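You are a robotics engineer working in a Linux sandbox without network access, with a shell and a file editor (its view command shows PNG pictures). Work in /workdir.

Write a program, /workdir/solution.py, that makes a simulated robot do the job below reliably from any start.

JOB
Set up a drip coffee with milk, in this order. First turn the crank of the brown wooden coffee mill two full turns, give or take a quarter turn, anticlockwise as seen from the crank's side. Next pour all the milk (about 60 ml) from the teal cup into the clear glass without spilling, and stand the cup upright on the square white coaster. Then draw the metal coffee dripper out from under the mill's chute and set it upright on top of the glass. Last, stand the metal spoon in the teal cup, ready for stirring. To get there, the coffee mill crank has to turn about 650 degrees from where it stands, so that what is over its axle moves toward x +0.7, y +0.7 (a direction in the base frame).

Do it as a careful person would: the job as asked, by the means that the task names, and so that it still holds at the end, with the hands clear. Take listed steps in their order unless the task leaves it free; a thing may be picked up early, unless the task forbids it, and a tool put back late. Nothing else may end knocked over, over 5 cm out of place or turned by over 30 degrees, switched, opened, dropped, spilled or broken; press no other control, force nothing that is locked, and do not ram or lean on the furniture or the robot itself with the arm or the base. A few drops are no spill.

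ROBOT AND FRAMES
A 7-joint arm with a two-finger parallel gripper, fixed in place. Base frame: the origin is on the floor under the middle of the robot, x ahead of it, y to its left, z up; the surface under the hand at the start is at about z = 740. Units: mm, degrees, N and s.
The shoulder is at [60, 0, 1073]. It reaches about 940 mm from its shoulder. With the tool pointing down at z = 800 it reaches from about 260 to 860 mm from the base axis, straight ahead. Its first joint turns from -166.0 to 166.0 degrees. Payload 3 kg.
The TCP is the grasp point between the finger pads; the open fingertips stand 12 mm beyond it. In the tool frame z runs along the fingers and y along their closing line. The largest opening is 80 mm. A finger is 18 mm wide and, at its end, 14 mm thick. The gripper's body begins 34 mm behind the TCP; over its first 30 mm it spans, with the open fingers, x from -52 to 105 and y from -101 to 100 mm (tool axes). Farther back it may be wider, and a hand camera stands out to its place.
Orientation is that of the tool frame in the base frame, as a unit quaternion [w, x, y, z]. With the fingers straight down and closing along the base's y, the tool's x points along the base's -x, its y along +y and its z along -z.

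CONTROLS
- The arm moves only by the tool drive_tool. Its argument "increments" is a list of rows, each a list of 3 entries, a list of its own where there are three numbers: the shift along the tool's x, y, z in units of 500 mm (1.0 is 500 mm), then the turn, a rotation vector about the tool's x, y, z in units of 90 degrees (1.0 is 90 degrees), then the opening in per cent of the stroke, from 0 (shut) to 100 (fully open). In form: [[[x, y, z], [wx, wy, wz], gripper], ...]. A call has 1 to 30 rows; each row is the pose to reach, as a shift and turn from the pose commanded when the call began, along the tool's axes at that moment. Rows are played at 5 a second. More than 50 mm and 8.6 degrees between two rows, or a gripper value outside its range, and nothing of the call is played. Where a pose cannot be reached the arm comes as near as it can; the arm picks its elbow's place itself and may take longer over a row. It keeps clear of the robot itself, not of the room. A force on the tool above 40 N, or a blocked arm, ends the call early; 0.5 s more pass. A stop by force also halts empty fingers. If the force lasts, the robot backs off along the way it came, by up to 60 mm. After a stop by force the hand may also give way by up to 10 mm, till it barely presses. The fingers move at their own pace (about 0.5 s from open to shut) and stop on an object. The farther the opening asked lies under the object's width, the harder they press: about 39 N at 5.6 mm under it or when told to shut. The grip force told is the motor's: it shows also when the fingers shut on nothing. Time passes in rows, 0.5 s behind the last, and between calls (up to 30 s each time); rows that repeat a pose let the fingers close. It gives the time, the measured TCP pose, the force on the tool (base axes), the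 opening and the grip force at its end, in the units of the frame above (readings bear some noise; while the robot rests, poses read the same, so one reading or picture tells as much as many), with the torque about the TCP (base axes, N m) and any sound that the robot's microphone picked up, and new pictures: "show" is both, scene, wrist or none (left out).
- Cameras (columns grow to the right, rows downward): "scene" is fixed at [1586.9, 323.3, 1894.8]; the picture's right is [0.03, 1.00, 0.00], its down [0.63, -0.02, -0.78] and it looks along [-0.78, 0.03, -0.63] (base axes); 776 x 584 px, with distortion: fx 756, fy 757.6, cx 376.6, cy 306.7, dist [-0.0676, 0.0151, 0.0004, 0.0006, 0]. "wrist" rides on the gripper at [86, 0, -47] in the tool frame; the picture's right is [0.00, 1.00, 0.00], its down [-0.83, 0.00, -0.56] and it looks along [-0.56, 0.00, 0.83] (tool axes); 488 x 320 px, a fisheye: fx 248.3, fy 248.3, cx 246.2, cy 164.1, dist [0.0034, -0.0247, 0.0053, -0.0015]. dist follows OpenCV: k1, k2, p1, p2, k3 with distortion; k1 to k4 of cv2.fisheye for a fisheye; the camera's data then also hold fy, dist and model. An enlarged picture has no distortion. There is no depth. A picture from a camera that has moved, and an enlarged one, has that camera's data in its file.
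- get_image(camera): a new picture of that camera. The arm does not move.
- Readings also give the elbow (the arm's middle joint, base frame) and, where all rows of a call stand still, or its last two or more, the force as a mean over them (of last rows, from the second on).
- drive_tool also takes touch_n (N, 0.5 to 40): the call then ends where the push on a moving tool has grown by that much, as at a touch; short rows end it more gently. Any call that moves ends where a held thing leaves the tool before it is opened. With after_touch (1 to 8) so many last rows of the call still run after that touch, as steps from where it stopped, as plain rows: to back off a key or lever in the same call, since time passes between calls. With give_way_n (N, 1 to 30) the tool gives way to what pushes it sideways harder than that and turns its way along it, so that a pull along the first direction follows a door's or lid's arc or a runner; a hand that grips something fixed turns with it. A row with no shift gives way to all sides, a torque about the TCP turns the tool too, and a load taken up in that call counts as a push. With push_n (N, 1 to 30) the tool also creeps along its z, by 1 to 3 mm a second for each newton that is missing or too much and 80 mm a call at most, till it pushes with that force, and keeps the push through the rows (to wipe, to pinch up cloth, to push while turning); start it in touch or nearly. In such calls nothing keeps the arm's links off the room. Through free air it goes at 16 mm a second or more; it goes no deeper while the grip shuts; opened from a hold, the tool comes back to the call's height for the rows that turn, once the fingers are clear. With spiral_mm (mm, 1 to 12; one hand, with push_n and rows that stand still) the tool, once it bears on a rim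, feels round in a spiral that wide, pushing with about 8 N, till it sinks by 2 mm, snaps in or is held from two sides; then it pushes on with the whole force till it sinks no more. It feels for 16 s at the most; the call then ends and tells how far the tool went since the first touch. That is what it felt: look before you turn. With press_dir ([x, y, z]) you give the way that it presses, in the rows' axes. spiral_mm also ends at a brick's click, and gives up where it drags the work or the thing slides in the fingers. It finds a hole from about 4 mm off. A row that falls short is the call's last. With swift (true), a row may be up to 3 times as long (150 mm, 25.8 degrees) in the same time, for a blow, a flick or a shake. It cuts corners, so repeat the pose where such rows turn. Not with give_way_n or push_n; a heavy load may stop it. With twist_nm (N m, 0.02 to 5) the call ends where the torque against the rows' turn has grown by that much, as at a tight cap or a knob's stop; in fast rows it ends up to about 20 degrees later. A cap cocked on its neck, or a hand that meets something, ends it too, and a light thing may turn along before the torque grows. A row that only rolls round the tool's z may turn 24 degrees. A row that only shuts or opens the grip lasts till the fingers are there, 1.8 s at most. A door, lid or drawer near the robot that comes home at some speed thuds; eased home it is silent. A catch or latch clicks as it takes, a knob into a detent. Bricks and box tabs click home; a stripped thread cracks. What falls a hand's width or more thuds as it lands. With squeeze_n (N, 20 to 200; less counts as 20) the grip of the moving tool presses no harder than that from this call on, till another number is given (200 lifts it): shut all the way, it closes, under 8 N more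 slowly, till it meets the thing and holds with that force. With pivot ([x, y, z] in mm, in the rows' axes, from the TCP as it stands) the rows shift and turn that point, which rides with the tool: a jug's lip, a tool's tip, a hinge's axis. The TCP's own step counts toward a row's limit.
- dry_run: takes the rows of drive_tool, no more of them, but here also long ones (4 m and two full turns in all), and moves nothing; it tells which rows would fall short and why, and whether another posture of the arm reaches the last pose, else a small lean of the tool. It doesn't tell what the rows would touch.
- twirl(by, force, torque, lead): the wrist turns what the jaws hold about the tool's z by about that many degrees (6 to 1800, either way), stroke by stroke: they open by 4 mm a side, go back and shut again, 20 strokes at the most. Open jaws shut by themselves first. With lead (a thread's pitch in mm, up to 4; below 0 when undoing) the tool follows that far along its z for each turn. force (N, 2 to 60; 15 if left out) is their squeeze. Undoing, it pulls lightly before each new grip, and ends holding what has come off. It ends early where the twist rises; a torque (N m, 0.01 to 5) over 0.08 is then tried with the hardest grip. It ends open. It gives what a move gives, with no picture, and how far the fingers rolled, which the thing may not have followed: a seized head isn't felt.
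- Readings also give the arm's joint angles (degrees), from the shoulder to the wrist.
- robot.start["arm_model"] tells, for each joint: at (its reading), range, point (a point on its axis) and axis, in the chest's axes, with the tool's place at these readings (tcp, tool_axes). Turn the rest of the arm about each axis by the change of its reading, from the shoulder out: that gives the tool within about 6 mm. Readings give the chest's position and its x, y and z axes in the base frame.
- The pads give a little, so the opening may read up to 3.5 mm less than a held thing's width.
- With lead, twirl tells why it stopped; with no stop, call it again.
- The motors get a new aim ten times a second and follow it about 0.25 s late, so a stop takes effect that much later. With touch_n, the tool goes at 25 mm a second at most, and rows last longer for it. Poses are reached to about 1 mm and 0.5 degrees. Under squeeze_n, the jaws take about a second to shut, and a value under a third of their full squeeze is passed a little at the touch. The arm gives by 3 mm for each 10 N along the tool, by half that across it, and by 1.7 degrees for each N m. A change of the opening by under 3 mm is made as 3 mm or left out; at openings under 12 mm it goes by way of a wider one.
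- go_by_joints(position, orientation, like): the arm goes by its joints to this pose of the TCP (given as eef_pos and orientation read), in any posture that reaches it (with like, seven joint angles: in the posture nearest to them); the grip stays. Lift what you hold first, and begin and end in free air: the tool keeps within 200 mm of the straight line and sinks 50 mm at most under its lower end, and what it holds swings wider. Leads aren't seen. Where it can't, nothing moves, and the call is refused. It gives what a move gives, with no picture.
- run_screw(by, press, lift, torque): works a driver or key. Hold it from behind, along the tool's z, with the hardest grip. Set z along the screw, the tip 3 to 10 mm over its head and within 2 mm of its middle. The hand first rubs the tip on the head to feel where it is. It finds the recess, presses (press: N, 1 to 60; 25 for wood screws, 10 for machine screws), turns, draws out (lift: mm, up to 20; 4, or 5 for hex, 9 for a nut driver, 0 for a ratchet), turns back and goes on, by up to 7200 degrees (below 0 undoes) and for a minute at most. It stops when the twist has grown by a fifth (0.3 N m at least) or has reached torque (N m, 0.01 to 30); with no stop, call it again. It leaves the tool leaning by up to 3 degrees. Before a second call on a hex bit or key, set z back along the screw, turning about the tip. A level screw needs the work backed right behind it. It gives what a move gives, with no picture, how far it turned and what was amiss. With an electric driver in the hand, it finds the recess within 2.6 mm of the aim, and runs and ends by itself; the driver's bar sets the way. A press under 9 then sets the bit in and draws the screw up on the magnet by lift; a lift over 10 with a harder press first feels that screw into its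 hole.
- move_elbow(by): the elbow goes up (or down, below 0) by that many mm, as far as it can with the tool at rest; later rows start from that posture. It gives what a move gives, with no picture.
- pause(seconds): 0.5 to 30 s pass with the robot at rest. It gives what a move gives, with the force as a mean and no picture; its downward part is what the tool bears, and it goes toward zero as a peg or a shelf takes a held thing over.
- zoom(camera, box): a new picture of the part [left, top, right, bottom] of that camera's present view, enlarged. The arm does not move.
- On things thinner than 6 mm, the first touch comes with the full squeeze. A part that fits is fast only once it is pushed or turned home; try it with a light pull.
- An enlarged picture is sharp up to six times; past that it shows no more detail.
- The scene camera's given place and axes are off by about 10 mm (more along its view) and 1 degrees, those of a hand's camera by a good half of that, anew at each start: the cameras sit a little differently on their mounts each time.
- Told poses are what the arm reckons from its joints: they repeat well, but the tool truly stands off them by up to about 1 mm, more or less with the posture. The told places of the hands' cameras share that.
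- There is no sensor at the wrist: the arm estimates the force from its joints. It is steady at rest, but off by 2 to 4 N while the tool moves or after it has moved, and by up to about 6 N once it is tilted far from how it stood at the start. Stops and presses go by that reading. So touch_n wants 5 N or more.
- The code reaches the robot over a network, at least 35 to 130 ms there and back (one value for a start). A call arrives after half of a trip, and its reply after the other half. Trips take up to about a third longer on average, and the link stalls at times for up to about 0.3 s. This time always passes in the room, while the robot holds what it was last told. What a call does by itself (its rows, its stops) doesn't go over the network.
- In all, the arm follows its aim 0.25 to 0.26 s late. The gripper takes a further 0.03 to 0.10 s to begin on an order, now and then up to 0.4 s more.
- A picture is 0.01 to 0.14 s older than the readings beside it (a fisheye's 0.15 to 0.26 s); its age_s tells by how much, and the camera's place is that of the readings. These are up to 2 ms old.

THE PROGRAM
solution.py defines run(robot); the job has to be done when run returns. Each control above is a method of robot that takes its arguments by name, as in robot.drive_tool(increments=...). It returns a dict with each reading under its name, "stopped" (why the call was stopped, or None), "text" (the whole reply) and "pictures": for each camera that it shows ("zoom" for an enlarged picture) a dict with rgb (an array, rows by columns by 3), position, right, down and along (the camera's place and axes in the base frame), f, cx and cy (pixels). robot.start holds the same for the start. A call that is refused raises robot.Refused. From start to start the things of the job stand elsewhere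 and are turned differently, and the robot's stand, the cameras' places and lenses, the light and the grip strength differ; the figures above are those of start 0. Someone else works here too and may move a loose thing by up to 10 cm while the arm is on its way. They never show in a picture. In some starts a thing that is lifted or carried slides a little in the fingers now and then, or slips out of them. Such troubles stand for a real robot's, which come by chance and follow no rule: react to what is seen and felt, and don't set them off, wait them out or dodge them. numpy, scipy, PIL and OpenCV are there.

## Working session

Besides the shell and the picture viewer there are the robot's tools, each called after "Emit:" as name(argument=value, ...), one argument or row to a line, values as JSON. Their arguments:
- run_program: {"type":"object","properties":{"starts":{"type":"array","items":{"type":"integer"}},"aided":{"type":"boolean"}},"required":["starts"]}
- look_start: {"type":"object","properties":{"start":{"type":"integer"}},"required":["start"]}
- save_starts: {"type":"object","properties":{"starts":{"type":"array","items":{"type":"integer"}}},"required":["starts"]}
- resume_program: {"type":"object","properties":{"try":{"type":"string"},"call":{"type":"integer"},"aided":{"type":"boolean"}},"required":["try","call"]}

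Start 0 reads:
t: 0.0
eef_pos: [127.9, 465.5, 1089.4]
orientation: [0.0, -0.001, 1.0, 0.0]
wrist_force: [0.0, 0.0, 0.0]
ft_torque: [0.0, 0.0, 0.0]
width: 80.0
finger_force: 0.0
joint angles: [76.0, -14.1, 5.3, 131.4, 1.5, 62.7, 80.5]
elbow: [53.2, 5.0, 1398.9]
chest position: [0.0, 0.2, 1072.7]
chest axes: [[1.0, 0.0004, 0.0], [-0.0004, 1.0, 0.0], [0.0, 0.0, 1.0]]
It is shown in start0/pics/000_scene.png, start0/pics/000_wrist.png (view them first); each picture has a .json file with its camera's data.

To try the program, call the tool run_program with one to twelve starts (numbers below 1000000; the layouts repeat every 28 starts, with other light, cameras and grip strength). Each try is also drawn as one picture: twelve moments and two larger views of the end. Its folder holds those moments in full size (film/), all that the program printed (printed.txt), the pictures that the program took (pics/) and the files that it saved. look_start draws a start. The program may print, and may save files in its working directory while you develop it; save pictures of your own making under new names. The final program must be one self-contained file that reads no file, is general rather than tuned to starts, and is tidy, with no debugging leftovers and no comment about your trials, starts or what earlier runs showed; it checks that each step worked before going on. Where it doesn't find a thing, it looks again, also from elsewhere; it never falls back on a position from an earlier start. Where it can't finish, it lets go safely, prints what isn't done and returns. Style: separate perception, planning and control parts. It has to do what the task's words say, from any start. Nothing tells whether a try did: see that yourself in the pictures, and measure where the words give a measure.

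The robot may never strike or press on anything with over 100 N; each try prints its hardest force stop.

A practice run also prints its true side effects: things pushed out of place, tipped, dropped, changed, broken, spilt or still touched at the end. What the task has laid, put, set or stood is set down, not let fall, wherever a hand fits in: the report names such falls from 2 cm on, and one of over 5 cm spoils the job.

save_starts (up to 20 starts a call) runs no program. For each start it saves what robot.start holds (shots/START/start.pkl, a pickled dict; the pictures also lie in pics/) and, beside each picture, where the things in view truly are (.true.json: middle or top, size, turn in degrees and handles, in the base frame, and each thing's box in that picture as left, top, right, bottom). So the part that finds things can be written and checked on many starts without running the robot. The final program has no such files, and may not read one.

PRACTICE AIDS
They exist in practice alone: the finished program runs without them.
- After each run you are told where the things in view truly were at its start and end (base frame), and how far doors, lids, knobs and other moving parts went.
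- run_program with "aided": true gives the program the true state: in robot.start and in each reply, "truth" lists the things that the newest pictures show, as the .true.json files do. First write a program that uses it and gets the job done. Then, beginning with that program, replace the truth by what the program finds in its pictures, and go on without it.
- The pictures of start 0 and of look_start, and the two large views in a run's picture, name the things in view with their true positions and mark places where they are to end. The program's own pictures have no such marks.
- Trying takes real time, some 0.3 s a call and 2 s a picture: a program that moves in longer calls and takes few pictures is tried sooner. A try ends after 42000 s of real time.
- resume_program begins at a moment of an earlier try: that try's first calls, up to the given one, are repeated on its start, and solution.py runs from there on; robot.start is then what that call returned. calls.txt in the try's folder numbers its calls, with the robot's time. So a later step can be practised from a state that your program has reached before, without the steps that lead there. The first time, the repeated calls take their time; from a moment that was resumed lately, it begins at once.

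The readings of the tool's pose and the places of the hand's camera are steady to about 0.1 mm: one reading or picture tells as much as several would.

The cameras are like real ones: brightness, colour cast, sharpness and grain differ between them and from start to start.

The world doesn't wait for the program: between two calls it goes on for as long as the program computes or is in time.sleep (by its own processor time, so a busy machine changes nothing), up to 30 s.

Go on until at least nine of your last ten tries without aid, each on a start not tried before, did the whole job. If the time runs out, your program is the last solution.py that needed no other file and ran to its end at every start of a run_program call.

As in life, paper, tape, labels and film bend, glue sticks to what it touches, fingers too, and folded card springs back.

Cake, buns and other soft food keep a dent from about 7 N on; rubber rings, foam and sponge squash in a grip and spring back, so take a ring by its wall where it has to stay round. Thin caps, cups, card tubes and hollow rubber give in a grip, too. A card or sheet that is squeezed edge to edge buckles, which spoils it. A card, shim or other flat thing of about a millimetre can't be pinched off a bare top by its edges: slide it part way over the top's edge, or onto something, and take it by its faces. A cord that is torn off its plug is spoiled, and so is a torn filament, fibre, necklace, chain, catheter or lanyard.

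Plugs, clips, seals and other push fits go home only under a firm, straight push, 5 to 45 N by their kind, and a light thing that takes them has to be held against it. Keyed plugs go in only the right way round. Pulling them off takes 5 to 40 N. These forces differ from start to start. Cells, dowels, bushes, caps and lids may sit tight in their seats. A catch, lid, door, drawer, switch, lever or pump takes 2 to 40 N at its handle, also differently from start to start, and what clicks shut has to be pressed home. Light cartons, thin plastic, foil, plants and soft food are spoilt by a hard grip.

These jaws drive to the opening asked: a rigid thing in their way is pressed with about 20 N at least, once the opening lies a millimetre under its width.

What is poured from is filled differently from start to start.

```bash
cd /workdir; ls -laR . | head -50; cat start0/pics/*.json; nproc; free -g; python3 -c "import cv2, scipy, numpy, sys; print(cv2.__version__, scipy.__version__, numpy.__version__, sys.version)"; pip list 2>/dev/null
```

```text
.:
total 16
drwxr-xr-x  4 agent agent 4096 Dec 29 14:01 .
drwxr-xr-x 22 root  root  4096 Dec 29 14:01 ..
drwxr-xr-x  2 agent agent 4096 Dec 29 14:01 pics
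drwxr-xr-x  3 agent agent 4096 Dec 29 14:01 start0

./pics:
total 8
drwxr-xr-x 2 agent agent 4096 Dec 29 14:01 .
drwxr-xr-x 4 agent agent 4096 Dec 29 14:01 ..

./start0:
total 12
drwxr-xr-x 3 agent agent 4096 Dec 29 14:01 .
drwxr-xr-x 4 agent agent 4096 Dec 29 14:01 ..
drwxr-xr-x 2 agent agent 4096 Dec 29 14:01 pics

./start0/pics:
total 1044
drwxr-xr-x 2 agent agent   4096 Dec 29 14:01 .
drwxr-xr-x 3 agent agent   4096 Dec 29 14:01 ..
-rw-r--r-- 1 agent agent    274 Jan  1  1970 000_scene.json
-rw-r--r-- 1 agent agent 755754 Jan  1  1970 000_scene.png
-rw-r--r-- 1 agent agent    270 Jan  1  1970 000_wrist.json
-rw-r--r-- 1 agent agent 292364 Jan  1  1970 000_wrist.png
{"position": [1586.9, 323.3, 1894.8], "right": [0.0337, 0.9994, 0.0], "down": [0.6309, -0.0213, -0.7755], "along": [-0.7751, 0.0261, -0.6313], "f": 756.0, "cx": 376.6, "cy": 306.7, "fy": 757.6, "dist": [-0.0676, 0.0151, 0.0004, 0.0006, 0], "model": "radial", "age_s": 0.024}{"position": [42.6, 465.1, 1137.4], "right": [-0.0014, 1.0, -0.0016], "down": [0.8278, 0.002, 0.5611], "along": [0.5611, -0.0005, -0.8278], "f": 248.3, "cx": 246.2, "cy": 164.1, "fy": 248.3, "dist": [0.0034, -0.0247, 0.0053, -0.0015], "model": "fisheye", "age_s": 0.249}2
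               total        used        free      shared  buff/cache   available
Mem:               3           0           3           0           0           3
Swap:              0           0           0
4.12.0 1.16.1 2.3.5 3.13.15 (main, Aug  5 2026, 12:25:43) [GCC 15.3.0]
```

View /workdir/start0/pics/000_scene.png

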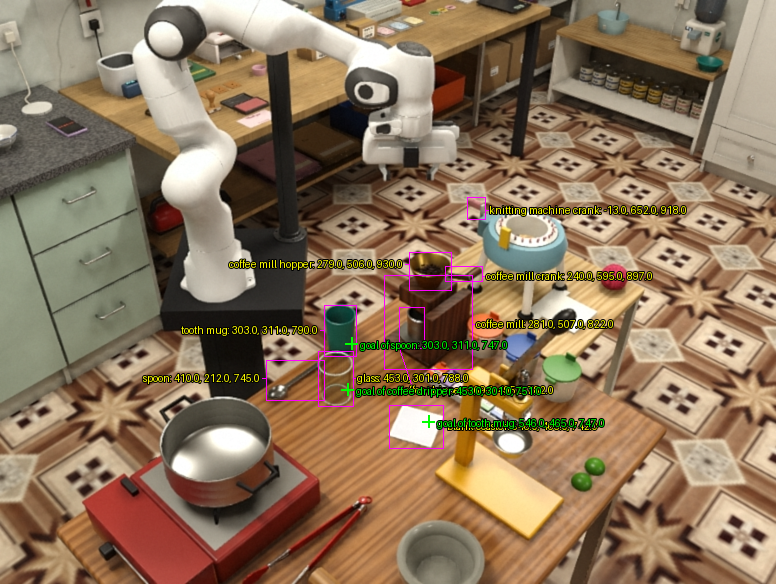

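View /workdir/start0/pics/000_wrist.png

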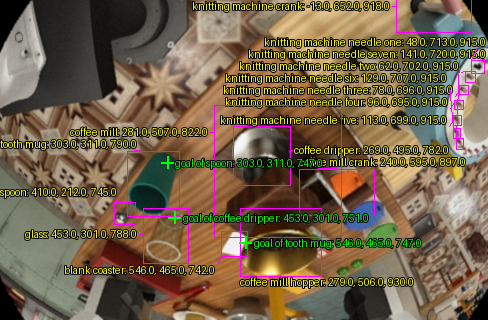

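Emit:
save_starts(
  starts=[0,1,2,3,4,5,6,7,8,9,10,11,12,13,14,15,16,17,18,19],
)

```text
shots/0: start.pkl, pics/000_scene.true.json, pics/000_wrist.true.json
shots/1: start.pkl, pics/000_scene.true.json, pics/000_wrist.true.json
shots/2: start.pkl, pics/000_scene.true.json, pics/000_wrist.true.json
shots/3: start.pkl, pics/000_scene.true.json, pics/000_wrist.true.json
shots/4: start.pkl, pics/000_scene.true.json, pics/000_wrist.true.json
shots/5: start.pkl, pics/000_scene.true.json, pics/000_wrist.true.json
shots/6: start.pkl, pics/000_scene.true.json, pics/000_wrist.true.json
shots/7: start.pkl, pics/000_scene.true.json, pics/000_wrist.true.json
shots/8: start.pkl, pics/000_scene.true.json, pics/000_wrist.true.json
shots/9: start.pkl, pics/000_scene.true.json, pics/000_wrist.true.json
shots/10: start.pkl, pics/000_scene.true.json, pics/000_wrist.true.json
shots/11: start.pkl, pics/000_scene.true.json, pics/000_wrist.true.json
shots/12: start.pkl, pics/000_scene.true.json, pics/000_wrist.true.json
shots/13: start.pkl, pics/000_scene.true.json, pics/000_wrist.true.json
shots/14: start.pkl, pics/000_scene.true.json, pics/000_wrist.true.json
shots/15: start.pkl, pics/000_scene.true.json, pics/000_wrist.true.json
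shots/16: start.pkl, pics/000_scene.true.json, pics/000_wrist.true.json
shots/17: start.pkl, pics/000_scene.true.json, pics/000_wrist.true.json
shots/18: start.pkl, pics/000_scene.true.json, pics/000_wrist.true.json
shots/19: start.pkl, pics/000_scene.true.json, pics/000_wrist.true.json
```

```bash
cd /workdir; ls -R shots/0; cat shots/0/pics/000_scene.true.json; echo; python3 -c "
import pickle
d=pickle.load(open('shots/0/start.pkl','rb'))
for k,v in d.items():
    if k=='pictures':
        for c,p in v.items():
            print(c,{a:(b if a!='rgb' else b.shape) for a,b in p.items()})
    else: print(k,':',v)
"
```

```text
shots/0:
pics
start.pkl

shots/0/pics:
000_scene.json
000_scene.png
000_scene.true.json
000_wrist.json
000_wrist.png
000_wrist.true.json
{"time_s": 0.0, "things": [{"name": "coffee mill crank", "centre": [240.0, 595.0, 897.0], "handles": [[240.0, 611.0, 901.0]], "moves": "turns", "axis": [-0.71, 0.71, 0.0], "pivot": [226.0, 552.0, 882.0], "now": 70.0, "shut_open": [0.0, 360.0], "box": [445, 266, 482, 281]}, {"name": "tooth mug", "centre": [303.0, 311.0, 790.0], "size": [70.0, 67.0, 100.0], "yaw": 88.0, "tilt": 0, "foot_top_z": [740.0, 840.0], "box": [324, 305, 356, 356]}, {"name": "glass", "centre": [453.0, 301.0, 788.0], "size": [72.0, 68.0, 95.0], "yaw": 113.0, "tilt": 0, "foot_top_z": [740.0, 835.0], "box": [318, 351, 353, 406]}, {"name": "blank coaster", "centre": [546.0, 465.0, 742.0], "size": [90.0, 90.0, 4.0], "yaw": -22.0, "tilt": 0, "foot_top_z": [740.0, 744.0], "box": [389, 405, 443, 448]}, {"name": "coffee dripper", "centre": [269.0, 495.0, 782.0], "size": [100.0, 100.0, 60.0], "yaw": -45.0, "tilt": 0, "foot_top_z": [752.0, 812.0], "box": [399, 307, 424, 348]}, {"name": "spoon", "centre": [410.0, 212.0, 745.0], "size": [160.0, 34.0, 10.0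], "yaw": -45.0, "tilt": 0, "foot_top_z": [740.0, 750.0], "box": [266, 360, 324, 400]}, {"name": "coffee mill hopper", "centre": [279.0, 506.0, 930.0], "moves": "turns", "axis": [0.0, 0.0, 1.0], "pivot": [279.0, 506.0, 906.0], "now": 0.0, "shut_open": [0.0, 5.0], "box": [409, 252, 451, 290]}, {"name": "knitting machine crank", "centre": [-13.0, 652.0, 918.0], "handles": [[-18.0, 647.0, 924.0]], "moves": "turns", "axis": [-0.71, -0.71, 0.0], "pivot": [1.0, 666.0, 880.0], "now": 0.0, "shut_open": [0.0, 360.0], "box": [467, 197, 485, 219]}, {"name": "knitting machine needle four", "centre": [96.0, 695.0, 915.0], "moves": "slides", "axis": [0.0, 0.0, 1.0], "now": -0.0, "shut_open": [0.0, 24.0]}, {"name": "knitting machine needle five", "centre": [113.0, 699.0, 915.0], "moves": "slides", "axis": [0.0, 0.0, 1.0], "now": -0.0, "shut_open": [0.0, 24.0]}, {"name": "knitting machine needle three", "centre": [78.0, 696.0, 915.0], "moves": "slides", "axis": [0.0, 0.0, 1.0], "now": -0.0, "shut_open": [0.0, 24.0]}, {"name": "knitting machine needle six", "centre": [129.0, 707.0, 915.0], "moves": "slides", "axis": [0.0, 0.0, 1.0], "now": -0.0, "shut_open": [0.0, 24.0]}, {"name": "knitting machine needle two", "centre": [62.0, 702.0, 915.0], "moves": "slides", "axis": [0.0, 0.0, 1.0], "now": -0.0, "shut_open": [0.0, 24.0]}, {"name": "knitting machine needle seven", "centre": [141.0, 720.0, 915.0], "moves": "slides", "axis": [0.0, 0.0, 1.0], "now": -0.0, "shut_open": [0.0, 24.0]}, {"name": "knitting machine needle one", "centre": [48.0, 713.0, 915.0], "moves": "slides", "axis": [0.0, 0.0, 1.0], "now": -0.0, "shut_open": [0.0, 24.0]}, {"name": "coffee mill", "centre": [281.0, 507.0, 822.0], "size": [140.0, 135.0, 165.0], "yaw": -45.0, "tilt": 0, "foot_top_z": [740.0, 905.0], "box": [384,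 275, 472, 369]}]}
stopped : None
text : t: 0.0
eef_pos: [127.9, 465.5, 1089.4]
orientation: [0.0, -0.001, 1.0, 0.0]
wrist_force: [0.0, 0.0, 0.0]
ft_torque: [0.0, 0.0, 0.0]
width: 80.0
finger_force: 0.0
joint angles: [76.0, -14.1, 5.3, 131.4, 1.5, 62.7, 80.5]
elbow: [53.2, 5.0, 1398.9]
chest position: [0.0, 0.2, 1072.7]
chest axes: [[1.0, 0.0004, 0.0], [-0.0004, 1.0, 0.0], [0.0, 0.0, 1.0]]
t : 0.0
eef_pos : [127.9, 465.5, 1089.4]
orientation : [0.0, -0.001, 1.0, 0.0]
wrist_force : [0.0, 0.0, 0.0]
ft_torque : [0.0, 0.0, 0.0]
width : 80.0
finger_force : 0.0
joint angles : [76.0, -14.1, 5.3, 131.4, 1.5, 62.7, 80.5]
elbow : [53.2, 5.0, 1398.9]
chest position : [0.0, 0.2, 1072.7]
chest axes : [[1.0, 0.0004, 0.0], [-0.0004, 1.0, 0.0], [0.0, 0.0, 1.0]]
scene {'position': array([1586.9,  323.3, 1894.8]), 'right': array([0.0337, 0.9994, 0.    ]), 'down': array([ 0.6309, -0.0213, -0.7755]), 'along': array([-0.7751,  0.0261, -0.6313]), 'f': 756.0, 'cx': 376.6, 'cy': 306.7, 'fy': 757.6, 'dist': array([-0.0676,  0.0151,  0.0004,  0.0006,  0.    ]), 'model': 'radial', 'age_s': 0.024, 'rgb': (584, 776, 3)}
wrist {'position': array([  42.6,  465.1, 1137.4]), 'right': array([-0.0014,  1.    , -0.0016]), 'down': array([0.8278, 0.002 , 0.5611]), 'along': array([ 5.611e-01, -5.000e-04, -8.278e-01]), 'f': 248.3, 'cx': 246.2, 'cy': 164.1, 'fy': 248.3, 'dist': array([ 0.0034, -0.0247,  0.0053, -0.0015]), 'model': 'fisheye', 'age_s': 0.249, 'rgb': (320, 488, 3)}
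arm_model : {'at': [76.0, -14.08, 5.33, 131.39, 1.46, 62.65, 80.46], 'range': [[-164.0, 164.0], [-99.0, 99.0], [-164.0, 164.0], [6.0, 174.0], [-164.0, 164.0], [-33.0, 179.0], [-209.0, 119.0]], 'point': [[60.0, 0.0, 0.0], [60.0, 0.0, 0.0], [41.4, -74.6, 306.5], [53.2, 4.6, 326.5], [113.7, 378.7, 223.3], [113.7, 378.7, 223.3], [128.2, 465.5, 116.3]], 'axis': [[0.0, 0.0, 1.0], [-0.9703, 0.2418, 0.0], [-0.0588, -0.2361, 0.97], [-0.9879, 0.1533, -0.0226], [0.1465, 0.876, -0.4595], [-0.9863, 0.1649, 0.0], [-0.0001, -0.0002, -1.0]], 'slides': [False, False, False, False, False, False, False], 'tcp': [128.2, 465.4, 16.3], 'tool_axes': [[-1.0, -0.0008, 0.0001], [-0.0008, 1.0, -0.0002], [-0.0001, -0.0002, -1.0]]}
```

Emit:
save_starts(
  starts=[20,21,22,23,24,25,26,27,28,29,30,31,32,33,34,35,36,37,38,39],
)

```text
shots/20: start.pkl, pics/000_scene.true.json, pics/000_wrist.true.json
shots/21: start.pkl, pics/000_scene.true.json, pics/000_wrist.true.json
shots/22: start.pkl, pics/000_scene.true.json, pics/000_wrist.true.json
shots/23: start.pkl, pics/000_scene.true.json, pics/000_wrist.true.json
shots/24: start.pkl, pics/000_scene.true.json, pics/000_wrist.true.json
shots/25: start.pkl, pics/000_scene.true.json, pics/000_wrist.true.json
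shots/26: start.pkl, pics/000_scene.true.json, pics/000_wrist.true.json
shots/27: start.pkl, pics/000_scene.true.json, pics/000_wrist.true.json
shots/28: start.pkl, pics/000_scene.true.json, pics/000_wrist.true.json
shots/29: start.pkl, pics/000_scene.true.json, pics/000_wrist.true.json
shots/30: start.pkl, pics/000_scene.true.json, pics/000_wrist.true.json
shots/31: start.pkl, pics/000_scene.true.json, pics/000_wrist.true.json
shots/32: start.pkl, pics/000_scene.true.json, pics/000_wrist.true.json
shots/33: start.pkl, pics/000_scene.true.json, pics/000_wrist.true.json
shots/34: start.pkl, pics/000_scene.true.json, pics/000_wrist.true.json
shots/35: start.pkl, pics/000_scene.true.json, pics/000_wrist.true.json
shots/36: start.pkl, pics/000_scene.true.json, pics/000_wrist.true.json
shots/37: start.pkl, pics/000_scene.true.json, pics/000_wrist.true.json
shots/38: start.pkl, pics/000_scene.true.json, pics/000_wrist.true.json
shots/39: start.pkl, pics/000_scene.true.json, pics/000_wrist.true.json
```

```bash
cd /workdir; cat > tab.py <<'E'
import pickle, json,sys,numpy as np
for s in range(40):
    d=pickle.load(open(f'shots/{s}/start.pkl','rb'))
    T={}
    for c in ('scene','wrist'):
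        for t in json.load(open(f'shots/{s}/pics/000_{c}.true.json'))['things']:
            T.setdefault(t['name'],t)
    p=d['pictures']['scene']
    print('==',s,'eef',d['eef_pos'],d['orientation'],'chest',d['chest position'],'cam',p['position'],p['rgb'].shape,round(p['f']))
    for n,t in T.items():
        if 'knitting' in n: continue
        print('   ',n,{k:v for k,v in t.items() if k not in('name','box','moves','shut_open','tilt')})
E
python3 tab.py | head -150
```

```text
== 0 eef [127.9, 465.5, 1089.4] [0.0, -0.001, 1.0, 0.0] chest [0.0, 0.2, 1072.7] cam [1586.9  323.3 1894.8] (584, 776, 3) 756
    coffee mill crank {'centre': [240.0, 595.0, 897.0], 'handles': [[240.0, 611.0, 901.0]], 'axis': [-0.71, 0.71, 0.0], 'pivot': [226.0, 552.0, 882.0], 'now': 70.0}
    tooth mug {'centre': [303.0, 311.0, 790.0], 'size': [70.0, 67.0, 100.0], 'yaw': 88.0, 'foot_top_z': [740.0, 840.0]}
    glass {'centre': [453.0, 301.0, 788.0], 'size': [72.0, 68.0, 95.0], 'yaw': 113.0, 'foot_top_z': [740.0, 835.0]}
    blank coaster {'centre': [546.0, 465.0, 742.0], 'size': [90.0, 90.0, 4.0], 'yaw': -22.0, 'foot_top_z': [740.0, 744.0]}
    coffee dripper {'centre': [269.0, 495.0, 782.0], 'size': [100.0, 100.0, 60.0], 'yaw': -45.0, 'foot_top_z': [752.0, 812.0]}
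    spoon {'centre': [410.0, 212.0, 745.0], 'size': [160.0, 34.0, 10.0], 'yaw': -45.0, 'foot_top_z': [740.0, 750.0]}
    coffee mill hopper {'centre': [279.0, 506.0, 930.0], 'axis': [0.0, 0.0, 1.0], 'pivot': [279.0, 506.0, 906.0], 'now': 0.0}
    coffee mill {'centre': [281.0, 507.0, 822.0], 'size': [140.0, 135.0, 165.0], 'yaw': -45.0, 'foot_top_z': [740.0, 905.0]}
== 1 eef [448.9, -153.7, 1149.4] [0.0, 0.001, 1.0, 0.0] chest [0.1, -0.2, 1073.0] cam [  67.  -927.9 1443.1] (584, 776, 3) 598
    coffee mill crank {'centre': [489.0, -205.0, 897.0], 'handles': [[505.0, -205.0, 901.0]], 'axis': [0.71, 0.71, 0.0], 'pivot': [445.0, -191.0, 882.0], 'now': 70.0}
    tooth mug {'centre': [235.0, -513.0, 790.0], 'size': [70.0, 67.0, 100.0], 'yaw': -168.0, 'foot_top_z': [740.0, 840.0]}
    glass {'centre': [280.0, -315.0, 788.0], 'size': [72.0, 68.0, 95.0], 'yaw': 145.0, 'foot_top_z': [740.0, 835.0]}
    blank coaster {'centre': [379.0, -530.0, 742.0], 'size': [90.0, 90.0, 4.0], 'yaw': -80.0, 'foot_top_z': [740.0, 744.0]}
    coffee dripper {'centre': [389.0, -233.0, 782.0], 'size': [100.0, 100.0, 60.0], 'yaw': -135.0, 'foot_top_z': [752.0, 812.0]}
    spoon {'centre': [106.0, -375.0, 745.0], 'size': [160.0, 34.0, 10.0], 'yaw': -135.0, 'foot_top_z': [740.0, 750.0]}
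    coffee mill hopper {'centre': [400.0, -244.0, 930.0], 'axis': [0.0, 0.0, 1.0], 'pivot': [400.0, -244.0, 906.0], 'now': 0.0}
    coffee mill {'centre': [401.0, -246.0, 822.0], 'size': [140.0, 135.0, 165.0], 'yaw': -135.0, 'foot_top_z': [740.0, 905.0]}
    sugar pot lid {'centre': [532.0, -274.0, 807.0], 'handles': [[553.0, -253.0, 819.0]], 'axis': [0.71, -0.71, 0.0], 'pivot': [499.0, -307.0, 806.0], 'now': -0.0}
    sugar pot {'centre': [530.0, -276.0, 771.0], 'size': [80.0, 76.0, 62.0], 'yaw': 135.0, 'foot_top_z': [740.0, 802.0]}
    salt pot lid {'centre': [603.0, -345.0, 807.0], 'handles': [[624.0, -324.0, 819.0]], 'axis': [0.71, -0.71, 0.0], 'pivot': [570.0, -378.0, 806.0], 'now': -0.0}
== 2 eef [514.2, -36.8, 1112.3] [0.0, -0.001, 1.0, 0.0] chest [-0.2, -0.0, 1073.0] cam [1280.6 -123.6 1724.8] (584, 776, 3) 756
    coffee mill crank {'centre': [311.0, 595.0, 897.0], 'handles': [[311.0, 611.0, 901.0]], 'axis': [-0.71, 0.71, 0.0], 'pivot': [297.0, 552.0, 882.0], 'now': 70.0}
    tooth mug {'centre': [679.0, 251.0, 790.0], 'size': [70.0, 67.0, 100.0], 'yaw': 137.0, 'foot_top_z': [740.0, 840.0]}
    glass {'centre': [552.0, 428.0, 788.0], 'size': [72.0, 68.0, 95.0], 'yaw': 32.0, 'foot_top_z': [740.0, 835.0]}
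    blank coaster {'centre': [737.0, 391.0, 742.0], 'size': [90.0, 90.0, 4.0], 'yaw': -39.0, 'foot_top_z': [740.0, 744.0]}
    coffee dripper {'centre': [339.0, 495.0, 782.0], 'size': [100.0, 100.0, 60.0], 'yaw': -45.0, 'foot_top_z': [752.0, 812.0]}
    spoon {'centre': [481.0, 212.0, 745.0], 'size': [160.0, 34.0, 10.0], 'yaw': -45.0, 'foot_top_z': [740.0, 750.0]}
    noodle pot {'centre': [792.0, 99.0, 880.0], 'size': [266.0, 190.0, 80.0], 'yaw': 45.0, 'foot_top_z': [840.0, 920.0]}
    camping stove knob {'centre': [736.0, -42.0, 776.0], 'handles': [[733.0, -45.0, 776.0]], 'axis': [0.71, 0.71, 0.0], 'pivot': [742.0, -35.0, 776.0], 'now': 0.0}
== 3 eef [421.8, -39.1, 1165.8] [0.0, 0.0, 1.0, 0.0] chest [0.0, 0.1, 1073.0] cam [1044.9   82.9 1506.1] (584, 776, 3) 561
    coffee mill crank {'centre': [346.0, 489.0, 897.0], 'handles': [[346.0, 505.0, 901.0]], 'axis': [-0.71, 0.71, 0.0], 'pivot': [332.0, 446.0, 882.0], 'now': 70.0}
    tooth mug {'centre': [682.0, 152.0, 790.0], 'size': [70.0, 67.0, 100.0], 'yaw': -104.0, 'foot_top_z': [740.0, 840.0]}
    glass {'centre': [591.0, 259.0, 788.0], 'size': [72.0, 68.0, 95.0], 'yaw': 106.0, 'foot_top_z': [740.0, 835.0]}
    blank coaster {'centre': [703.0, 311.0, 742.0], 'size': [90.0, 90.0, 4.0], 'yaw': 71.0, 'foot_top_z': [740.0, 744.0]}
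    coffee dripper {'centre': [375.0, 389.0, 782.0], 'size': [100.0, 100.0, 60.0], 'yaw': -45.0, 'foot_top_z': [752.0, 812.0]}
    spoon {'centre': [516.0, 106.0, 745.0], 'size': [160.0, 34.0, 10.0], 'yaw': -45.0, 'foot_top_z': [740.0, 750.0]}
== 4 eef [419.1, -183.1, 1160.5] [-0.001, -0.001, 1.0, 0.001] chest [0.0, -0.1, 1072.8] cam [ -74.8 -955.4 1330.6] (584, 776, 3) 617
    coffee mill crank {'centre': [418.0, -205.0, 897.0], 'handles': [[434.0, -205.0, 901.0]], 'axis': [0.71, 0.71, 0.0], 'pivot': [375.0, -191.0, 882.0], 'now': 70.0}
    tooth mug {'centre': [94.0, -542.0, 790.0], 'size': [70.0, 67.0, 100.0], 'yaw': 143.0, 'foot_top_z': [740.0, 840.0]}
    glass {'centre': [323.0, -535.0, 788.0], 'size': [72.0, 68.0, 95.0], 'yaw': -138.0, 'foot_top_z': [740.0, 835.0]}
    blank coaster {'centre': [209.0, -383.0, 742.0], 'size': [90.0, 90.0, 4.0], 'yaw': -11.0, 'foot_top_z': [740.0, 744.0]}
    coffee dripper {'centre': [318.0, -233.0, 782.0], 'size': [100.0, 100.0, 60.0], 'yaw': -135.0, 'foot_top_z': [752.0, 812.0]}
    spoon {'centre': [35.0, -375.0, 745.0], 'size': [160.0, 34.0, 10.0], 'yaw': -135.0, 'foot_top_z': [740.0, 750.0]}
    coffee mill hopper {'centre': [329.0, -244.0, 930.0], 'axis': [0.0, 0.0, 1.0], 'pivot': [329.0, -244.0, 906.0], 'now': 0.0}
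    coffee mill {'centre': [331.0, -246.0, 822.0], 'size': [140.0, 135.0, 165.0], 'yaw': -135.0, 'foot_top_z': [740.0, 905.0]}
    sugar pot lid {'centre': [461.0, -274.0, 807.0], 'handles': [[482.0, -253.0, 819.0]], 'axis': [0.71, -0.71, 0.0], 'pivot': [429.0, -307.0, 806.0], 'now': -0.0}
    salt pot lid {'centre': [532.0, -345.0, 807.0], 'handles': [[553.0, -324.0, 819.0]], 'axis': [0.71, -0.71, 0.0], 'pivot': [499.0, -377.0, 806.0], 'now': -0.0}
    sugar pot {'centre': [460.0, -276.0, 771.0], 'size': [80.0, 76.0, 62.0], 'yaw': 135.0, 'foot_top_z': [740.0, 802.0]}
== 5 eef [546.5, -19.2, 1151.8] [0.0, 0.001, 1.0, 0.0] chest [-0.0, -0.0, 1073.0] cam [1267.4  -58.  1715.5] (584, 776, 3) 756
    coffee mill crank {'centre': [311.0, 524.0, 897.0], 'handles': [[311.0, 540.0, 901.0]], 'axis': [-0.71, 0.71, 0.0], 'pivot': [297.0, 481.0, 882.0], 'now': 70.0}
    tooth mug {'centre': [727.0, 239.0, 790.0], 'size': [70.0, 67.0, 100.0], 'yaw': -88.0, 'foot_top_z': [740.0, 840.0]}
    glass {'centre': [463.0, 272.0, 788.0], 'size': [72.0, 68.0, 95.0], 'yaw': -16.0, 'foot_top_z': [740.0, 835.0]}
    blank coaster {'centre': [639.0, 388.0, 742.0], 'size': [90.0, 90.0, 4.0], 'yaw': -113.0, 'foot_top_z': [740.0, 744.0]}
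    coffee dripper {'centre': [339.0, 424.0, 782.0], 'size': [100.0, 100.0, 60.0], 'yaw': -45.0, 'foot_top_z': [752.0, 812.0]}
    spoon {'centre': [481.0, 141.0, 745.0], 'size': [160.0, 34.0, 10.0], 'yaw': -45.0, 'foot_top_z': [740.0, 750.0]}
    noodle pot {'centre': [792.0, 28.0, 880.0], 'size': [266.0, 190.0, 80.0], 'yaw': 45.0, 'foot_top_z': [840.0, 920.0]}
    camping stove knob {'centre': [736.0, -113.0, 776.0], 'handles': [[733.0, -116.0, 776.0]], 'axis': [0.71, 0.71, 0.0], 'pivot': [742.0, -106.0, 776.0], 'now': 0.0}
== 6 eef [403.0, 76.5, 1131.7] [0.0, 0.0, 1.0, 0.0] chest [-0.1, 0.1, 1073.0] cam [ 962.5  132.7 1466.1] (584, 776, 3) 679
    coffee mill crank {'centre': [240.0, 595.0, 897.0], 'handles': [[240.0, 611.0, 901.0]], 'axis': [-0.71, 0.71, 0.0], 'pivot': [226.0, 552.0, 882.0], 'now': 70.0}
    tooth mug {'centre': [520.0, 216.0, 790.0], 'size': [70.0, 67.0, 100.0], 'yaw': -31.0, 'foot_top_z': [740.0, 840.0]}
    glass {'centre': [473.0, 363.0, 788.0], 'size': [72.0, 68.0, 95.0], 'yaw': 5.0, 'foot_top_z': [740.0, 835.0]}
    blank coaster {'centre': [566.0, 501.0, 742.0], 'size': [90.0, 90.0, 4.0], 'yaw': -143.0, 'foot_top_z': [740.0, 744.0]}
    coffee dripper {'centre': [269.0, 495.0, 782.0], 'size': [100.0, 100.0, 60.0], 'yaw': -45.0, 'foot_top_z': [752.0, 812.0]}
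    spoon {'centre': [410.0, 212.0, 745.0], 'size': [160.0, 34.0, 10.0], 'yaw': -45.0, 'foot_top_z': [740.0, 750.0]}
    noodle pot {'centre': [721.0, 99.0, 880.0], 'size': [266.0, 190.0, 80.0], 'yaw': 45.0, 'foot_top_z': [840.0, 920.0]}
== 7 eef [376.8, 288.5, 1117.1] [0.0, 0.0, 1.0, 0.0] chest [0.0, -0.1, 1073.0] cam [1018.    39.1 1839.9] (584, 776, 3) 756
    coffee mill crank {'centre': [169.0, 595.0, 897.0], 'handles': [[169.0, 611.0, 901.0]], 'axis': [-0.71, 0.71, 0.0], 'pivot': [156.0, 552.0, 882.0], 'now': 70.0}
    tooth mug {'centre': [466.0, 303.0, 790.0], 'size': [70.0, 67.0, 100.0], 'yaw': 133.0, 'foot_top_z': [740.0, 840.0]}
    glass {'centre': [283.0, 378.0, 788.0], 'size': [72.0, 68.0, 95.0], 'yaw': -72.0, 'foot_top_z': [740.0, 835.0]}
    blank coaster {'centre': [566.0, 421.0, 742.0], 'size': [90.0, 90.0, 4.0], 'yaw': -30.0, 'foot_top_z': [740.0, 744.0]}
    coffee dripper {'centre': [198.0, 495.0, 782.0], 'size': [100.0, 100.0, 60.0], 'yaw': -45.0, 'foot_top_z': [752.0, 812.0]}
    spoon {'centre': [339.0, 212.0, 745.0], 'size': [160.0, 34.0, 10.0], 'yaw': -45.0, 'foot_top_z': [740.0, 750.0]}
    coffee mill hopper {'centre': [209.0, 506.0, 930.0], 'axis': [0.0, 0.0, 1.0], 'pivot': [209.0, 506.0, 906.0], 'now': 0.0}
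    coffee mill {'centre': [210.0, 507.0, 822.0], 'size': [140.0, 135.0, 165.0], 'yaw': -45.0, 'foot_top_z': [740.0, 905.0]}
    noodle pot {'centre': [651.0, 99.0, 880.0], 'size': [266.0, 190.0, 80.0], 'yaw': 45.0, 'foot_top_z': [840.0, 920.0]}
    sunday lid {'centre': [336.0, 524.0, 764.0], 'handles': [[325.0, 535.0, 772.0]], 'axis': [0.71, 0.71, 0.0], 'pivot': [353.0, 507.0, 763.0], 'now': -0.0}
    saturday lid {'centre': [360.0, 548.0, 764.0], 'handles': [[349.0, 559.0, 772.0]], 'axis': [0.71, 0.71, 0.0], 'pivot': [377.0, 531.0, 763.0], 'now': -0.0}
    lime press lever {'centre': [656.0, 628.0, 1127.0], 'handles': [[675.0, 647.0, 1186.0]], 'axis': [-0.71, 0.71, 0.0], 'pivot': [619.0, 590.0, 1014.0], 'now': -0.0}
    lime press ram {'centre': [643.0, 615.0, 974.0], 'axis': [0.0, 0.0, -1.0], 'now': -0.0}
== 8 eef [462.0, 30.6, 1089.9] [0.0, 0.0, 1.0, 0.0] chest [0.1, 0.1, 1072.9] cam [-464.1  680.2 1693.5] (584, 776, 3) 756
    coffee mill crank {'centre': [311.0, 524.0, 897.0], 'handles': [[311.0, 540.0, 901.0]], 'axis': [-0.71, 0.71, 0.0], 'pivot': [297.0, 481.0, 882.0], 'now': 70.0}
    tooth mug {'centre': [561.0, 184.0, 790.0], 'size': [70.0, 67.0, 100.0], 'yaw': -11.0, 'foot_top_z': [740.0, 840.0]}
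    glass {'centre': [571.0, 350.0, 788.0], 'size': [72.0, 68.0, 95.0], 'yaw': 150.0, 'foot_top_z': [740.0, 835.0]}
    blank coaster {'centre': [702.0, 228.0, 742.0], 'size': [90.0, 90.0, 4.0], 'yaw': 134.0, 'foot_top_z': [740.0, 744.0]}
    coffee dripper {'centre': [339.0, 424.0, 782.0], 'size': [100.0, 100.0, 60.0], 'yaw': -45.0, 'foot_top_z': [752.0, 812.0]}
    spoon {'centre': [481.0, 141.0, 745.0], 'size': [160.0, 34.0, 10.0], 'yaw': -45.0, 'foot_top_z': [740.0, 750.0]}
    noodle pot {'centre': [792.0, 28.0, 880.0], 'size': [266.0, 190.0, 80.0], 'yaw': 45.0, 'foot_top_z': [840.0, 920.0]}
    camping stove knob {'centre': [736.0, -113.0, 776.0], 'handles': [[733.0, -116.0, 776.0]], 'axis': [0.71, 0.71, 0.0], 'pivot': [742.0, -106.0, 776.0], 'now': 0.0}
    coffee mill hopper {'centre': [350.0, 435.0, 930.0], 'axis': [0.0, 0.0, 1.0], 'pivot': [350.0, 435.0, 906.0], 'now': 0.0}
== 9 eef [40.8, 473.0, 1096.7] [-0.002, 0.001, 1.0, -0.002] chest [-0.1, -0.0, 1072.9] cam [1571.8   37.  1927.9] (584, 776, 3) 756
    coffee mill crank {'centre': [204.0, 630.0, 897.0], 'handles': [[205.0, 646.0, 901.0]], 'axis': [-0.71, 0.71, 0.0], 'pivot': [191.0, 587.0, 882.0], 'now': 70.0}
    tooth mug {'centre': [487.0, 346.0, 790.0], 'size': [70.0, 67.0, 100.0], 'yaw': -171.0, 'foot_top_z': [740.0, 840.0]}
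    glass {'centre': [528.0, 492.0, 788.0], 'size': [72.0, 68.0, 95.0], 'yaw': -154.0, 'foot_top_z': [740.0, 835.0]}
    blank coaster {'centre': [651.0, 434.0, 742.0], 'size': [90.0, 90.0, 4.0], 'yaw': -145.0, 'foot_top_z': [740.0, 744.0]}
    coffee dripper {'centre': [233.0, 530.0, 782.0], 'size': [100.0, 100.0, 60.0], 'yaw': -45.0, 'foot_top_z': [752.0, 812.0]}
    spoon {'centre': [375.0, 248.0, 745.0], 'size': [160.0, 34.0, 10.0], 'yaw': -45.0, 'foot_top_z': [740.0, 750.0]}
    coffee mill hopper {'centre': [244.0, 541.0, 930.0], 'axis': [0.0, 0.0, 1.0], 'pivot': [244.0, 541.0, 906.0], 'now': 0.0}
== 10 eef [165.5, 532.5, 1122.0] [0.0, 0.0, 1.0, 0.0] chest [0.3, -0.0, 1073.0] cam [ 857.1   64.4 1551.1] (584, 776, 3) 552
    coffee mill crank {'centre': [205.0, 489.0, 897.0], 'handles': [[205.0, 505.0, 901.0]], 'axis': [-0.71, 0.71, 0.0], 'pivot': [191.0, 445.0, 882.0], 'now': 70.0}
    tooth mug {'centre': [498.0, 310.0, 790.0], 'size': [70.0, 67.0, 100.0], 'yaw': -69.0, 'foot_top_z': [740.0, 840.0]}
    glass {'centre': [346.0, 301.0, 788.0], 'size': [72.0, 68.0, 95.0], 'yaw': 145.0, 'foot_top_z': [740.0, 835.0]}
    blank coaster {'centre': [561.0, 178.0, 742.0], 'size': [90.0, 90.0, 4.0], 'yaw': -145.0, 'foot_top_z': [740.0, 744.0]}
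    coffee dripper {'centre': [233.0, 389.0, 782.0], 'size': [100.0, 100.0, 60.0], 'yaw': -45.0, 'foot_top_z': [752.0, 812.0]}
    spoon {'centre': [375.0, 106.0, 745.0], 'size': [160.0, 34.0, 10.0], 'yaw': -45.0, 'foot_top_z': [740.0, 750.0]}
    coffee mill hopper {'centre': [244.0, 400.0, 930.0], 'axis': [0.0, 0.0, 1.0], 'pivot': [244.0, 400.0, 906.0], 'now': 0.0}
== 11 eef [419.1, -44.9, 1108.0] [0.0, 0.0, 1.0, 0.0] chest [-0.1, -0.1, 1072.9] cam [1005.2  201.1 1548.4] (584, 776, 3) 540
    coffee mill crank {'centre': [275.0, 560.0, 897.0], 'handles': [[276.0, 575.0, 901.0]], 'axis': [-0.71, 0.71, 0.0], 'pivot': [262.0, 516.0, 882.0], 'now': 70.0}
    tooth mug {'centre': [619.0, 194.0, 790.0], 'size': [70.0, 67.0, 100.0], 'yaw': 69.0, 'foot_top_z': [740.0, 840.0]}
    glass {'centre': [558.0, 425.0, 788.0], 'size': [72.0, 68.0, 95.0], 'yaw': -35.0, 'foot_top_z': [740.0, 835.0]}
    blank coaster {'centre': [677.0, 349.0, 742.0], 'size': [90.0, 90.0, 4.0], 'yaw': 170.0, 'foot_top_z': [740.0, 744.0]}
    coffee dripper {'centre': [304.0, 460.0, 782.0], 'size': [100.0, 100.0, 60.0], 'yaw': -45.0, 'foot_top_z': [752.0, 812.0]}
    spoon {'centre': [445.0, 177.0, 745.0], 'size': [160.0, 34.0, 10.0], 'yaw': -45.0, 'foot_top_z': [740.0, 750.0]}
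    noodle pot {'centre': [757.0, 64.0, 880.0], 'size': [266.0, 190.0, 80.0], 'yaw': 45.0, 'foot_top_z': [840.0, 920.0]}
    camping stove knob {'centre': [700.0, -77.0, 776.0], 'handles': [[697.0, -81.0, 776.0]], 'axis': [0.71, 0.71, 0.0], 'pivot': [707.0, -71.0, 776.0], 'now': 0.0}
== 12 eef [76.9, 408.2, 1145.9] [-0.001, -0.001, 1.0, 0.001] chest [0.1, -0.1, 1073.1] cam [1043.7  118.8 1456.2] (584, 776, 3) 521
    coffee mill crank {'centre': [240.0, 524.0, 897.0], 'handles': [[240.0, 540.0, 901.0]], 'axis': [-0.71, 0.71, 0.0], 'pivot': [226.0, 481.0, 882.0], 'now': 70.0}
    tooth mug {'centre': [481.0, 188.0, 790.0], 'size': [70.0, 67.0, 100.0], 'yaw': -117.0, 'foot_top_z': [740.0, 840.0]}
    glass {'centre': [410.0, 313.0, 788.0], 'size': [72.0, 68.0, 95.0], 'yaw': 153.0, 'foot_top_z': [740.0, 835.0]}
    blank coaster {'centre': [653.0, 241.0, 742.0], 'size': [90.0, 90.0, 4.0], 'yaw': 33.0, 'foot_top_z': [740.0, 744.0]}
    coffee dripper {'centre': [269.0, 424.0, 782.0], 'size': [100.0, 100.0, 60.0], 'yaw': -45.0, 'foot_top_z': [752.0, 812.0]}
    spoon {'centre': [410.0, 142.0, 745.0], 'size': [160.0, 34.0, 10.0], 'yaw': -45.0, 'foot_top_z': [740.0, 750.0]}
    coffee mill hopper {'centre': [279.0, 435.0, 930.0], 'axis': [0.0, 0.0, 1.0], 'pivot': [279.0, 435.0, 906.0], 'now': 0.0}
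== 13 eef [552.3, -75.0, 1103.8] [0.001, 0.0, 1.0, 0.0] chest [0.1, 0.0, 1073.1] cam [1172.6  232.2 1386.4] (584, 776, 3) 585
    coffee mill crank {'centre': [311.0, 524.0, 897.0], 'handles': [[311.0, 540.0, 901.0]], 'axis': [-0.71, 0.71, 0.0], 'pivot': [297.0, 481.0, 882.0], 'now': 70.0}
    tooth mug {'centre': [588.0, 140.0, 790.0], 'size': [70.0, 67.0, 100.0], 'yaw': -22.0, 'foot_top_z': [740.0, 840.0]}
    glass {'centre': [550.0, 345.0, 788.0], 'size': [72.0, 68.0, 95.0], 'yaw': -67.0, 'foot_top_z': [740.0, 835.0]}
    blank coaster {'centre': [713.0, 297.0, 742.0], 'size': [90.0, 90.0, 4.0], 'yaw': 19.0, 'foot_top_z': [740.0, 744.0]}
    coffee dripper {'centre': [339.0, 424.0, 782.0], 'size': [100.0, 100.0, 60.0], 'yaw': -45.0, 'foot_top_z': [752.0, 812.0]}
    spoon {'centre': [481.0, 142.0, 745.0], 'size': [160.0, 34.0, 10.0], 'yaw': -45.0, 'foot_top_z': [740.0, 750.0]}
    noodle pot {'centre': [792.0, 29.0, 880.0], 'size': [266.0, 190.0, 80.0], 'yaw': 45.0, 'foot_top_z': [840.0, 920.0]}
    camping stove knob {'centre': [736.0, -113.0, 776.0], 'handles': [[733.0, -116.0, 776.0]], 'axis': [0.71, 0.71, 0.0], 'pivot': [743.0, -106.0, 776.0], 'now': 0.0}
    camping stove {'centre': [824.0, -3.0, 790.0], 'size': [330.0, 260.0, 100.0], 'yaw': -45.0, 'foot_top_z': [740.0, 840.0]}
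== 14 eef [349.1, 283.9, 1120.0] [0.0, -0.001, 1.0, -0.001] chest [0.0, -0.0, 1073.0] cam [ 980.4   88.1 1489.3] (584, 776, 3) 573
    coffee mill crank {'centre': [240.0, 524.0, 897.0], 'handles': [[240.0, 540.0, 901.0]], 'axis': [-0.71, 0.71, 0.0], 'pivot': [226.0, 481.0, 882.0], 'now': 70.0}
    tooth mug {'centre': [595.0, 176.0, 790.0], 'size': [70.0, 67.0, 100.0], 'yaw': 98.0, 'foot_top_z': [740.0, 840.0]}
    glass {'centre': [507.0, 357.0, 788.0], 'size': [72.0, 68.0, 95.0], 'yaw': -46.0, 'foot_top_z': [740.0, 835.0]}
    blank coaster {'centre': [645.0, 314.0, 742.0], 'size': [90.0, 90.0, 4.0], 'yaw': 64.0, 'foot_top_z': [740.0, 744.0]}
    coffee dripper {'centre': [269.0, 424.0, 782.0], 'size': [100.0, 100.0, 60.0], 'yaw': -45.0, 'foot_top_z': [752.0, 812.0]}
    spoon {'centre': [410.0, 142.0, 745.0], 'size': [160.0, 34.0, 10.0], 'yaw': -45.0, 'foot_top_z': [740.0, 750.0]}
    coffee mill hopper {'centre': [279.0, 435.0, 930.0], 'axis': [0.0, 0.0, 1.0], 'pivot': [279.0, 435.0, 906.0], 'now': 0.0}
    coffee mill {'centre': [281.0, 437.0, 822.0], 'size': [140.0, 135.0, 165.0], 'yaw': -45.0, 'foot_top_z': [740.0, 905.0]}
    sunday lid {'centre': [406.0, 454.0, 764.0], 'handles': [[396.0, 464.0, 772.0]], 'axis': [0.71, 0.71, 0.0], 'pivot': [423.0, 436.0, 763.0], 'now': -0.0}
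    saturday lid {'centre': [430.0, 478.0, 764.0], 'handles': [[420.0, 488.0, 772.0]], 'axis': [0.71, 0.71, 0.0], 'pivot': [447.0, 461.0, 763.0], 'now': -0.0}
    sugar pot lid {'centre': [309.0, 567.0, 807.0], 'handles': [[288.0, 588.0, 819.0]], 'axis': [0.71, 0.71, 0.0], 'pivot': [342.0, 535.0, 806.0], 'now': -0.0}
    friday lid {'centre': [454.0, 502.0, 764.0], 'handles': [[444.0, 512.0, 772.0]], 'axis': [0.71, 0.71, 0.0], 'pivot': [471.0, 485.0, 763.0], 'now': -0.0}
    thursday lid {'centre': [478.0, 526.0, 764.0], 'handles': [[468.0, 536.0, 772.0]], 'axis': [0.71, 0.71, 0.0], 'pivot': [495.0, 509.0, 763.0], 'now': -0.0}
== 15 eef [58.4, 385.3, 1070.9] [-0.002, 0.001, 1.0, 0.001] chest [-0.1, -0.0, 1072.9] cam [1257.8 -161.9 1601.9] (584, 776, 3) 756
    coffee mill crank {'centre': [311.0, 595.0, 897.0], 'handles': [[311.0, 611.0, 901.0]], 'axis': [-0.71, 0.71, 0.0], 'pivot': [297.0, 552.0, 882.0], 'now': 70.0}
    tooth mug {'centre': [553.0, 466.0, 790.0], 'size': [70.0, 67.0, 100.0], 'yaw': 156.0, 'foot_top_z': [740.0, 840.0]}Traceback (most recent call last):
  File "/workdir/tab.py", line 12, in <module>
    print('   ',n,{k:v for k,v in t.items() if k not in('name','box','moves','shut_open','tilt')})
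    ~~~~~^^^^^^^^^^^^^^^^^^^^^^^^^^^^^^^^^^^^^^^^^^^^^^^^^^^^^^^^^^^^^^^^^^^^^^^^^^^^^^^^^^^^^^^^^
BrokenPipeError: [Errno 32] Broken pipe
```

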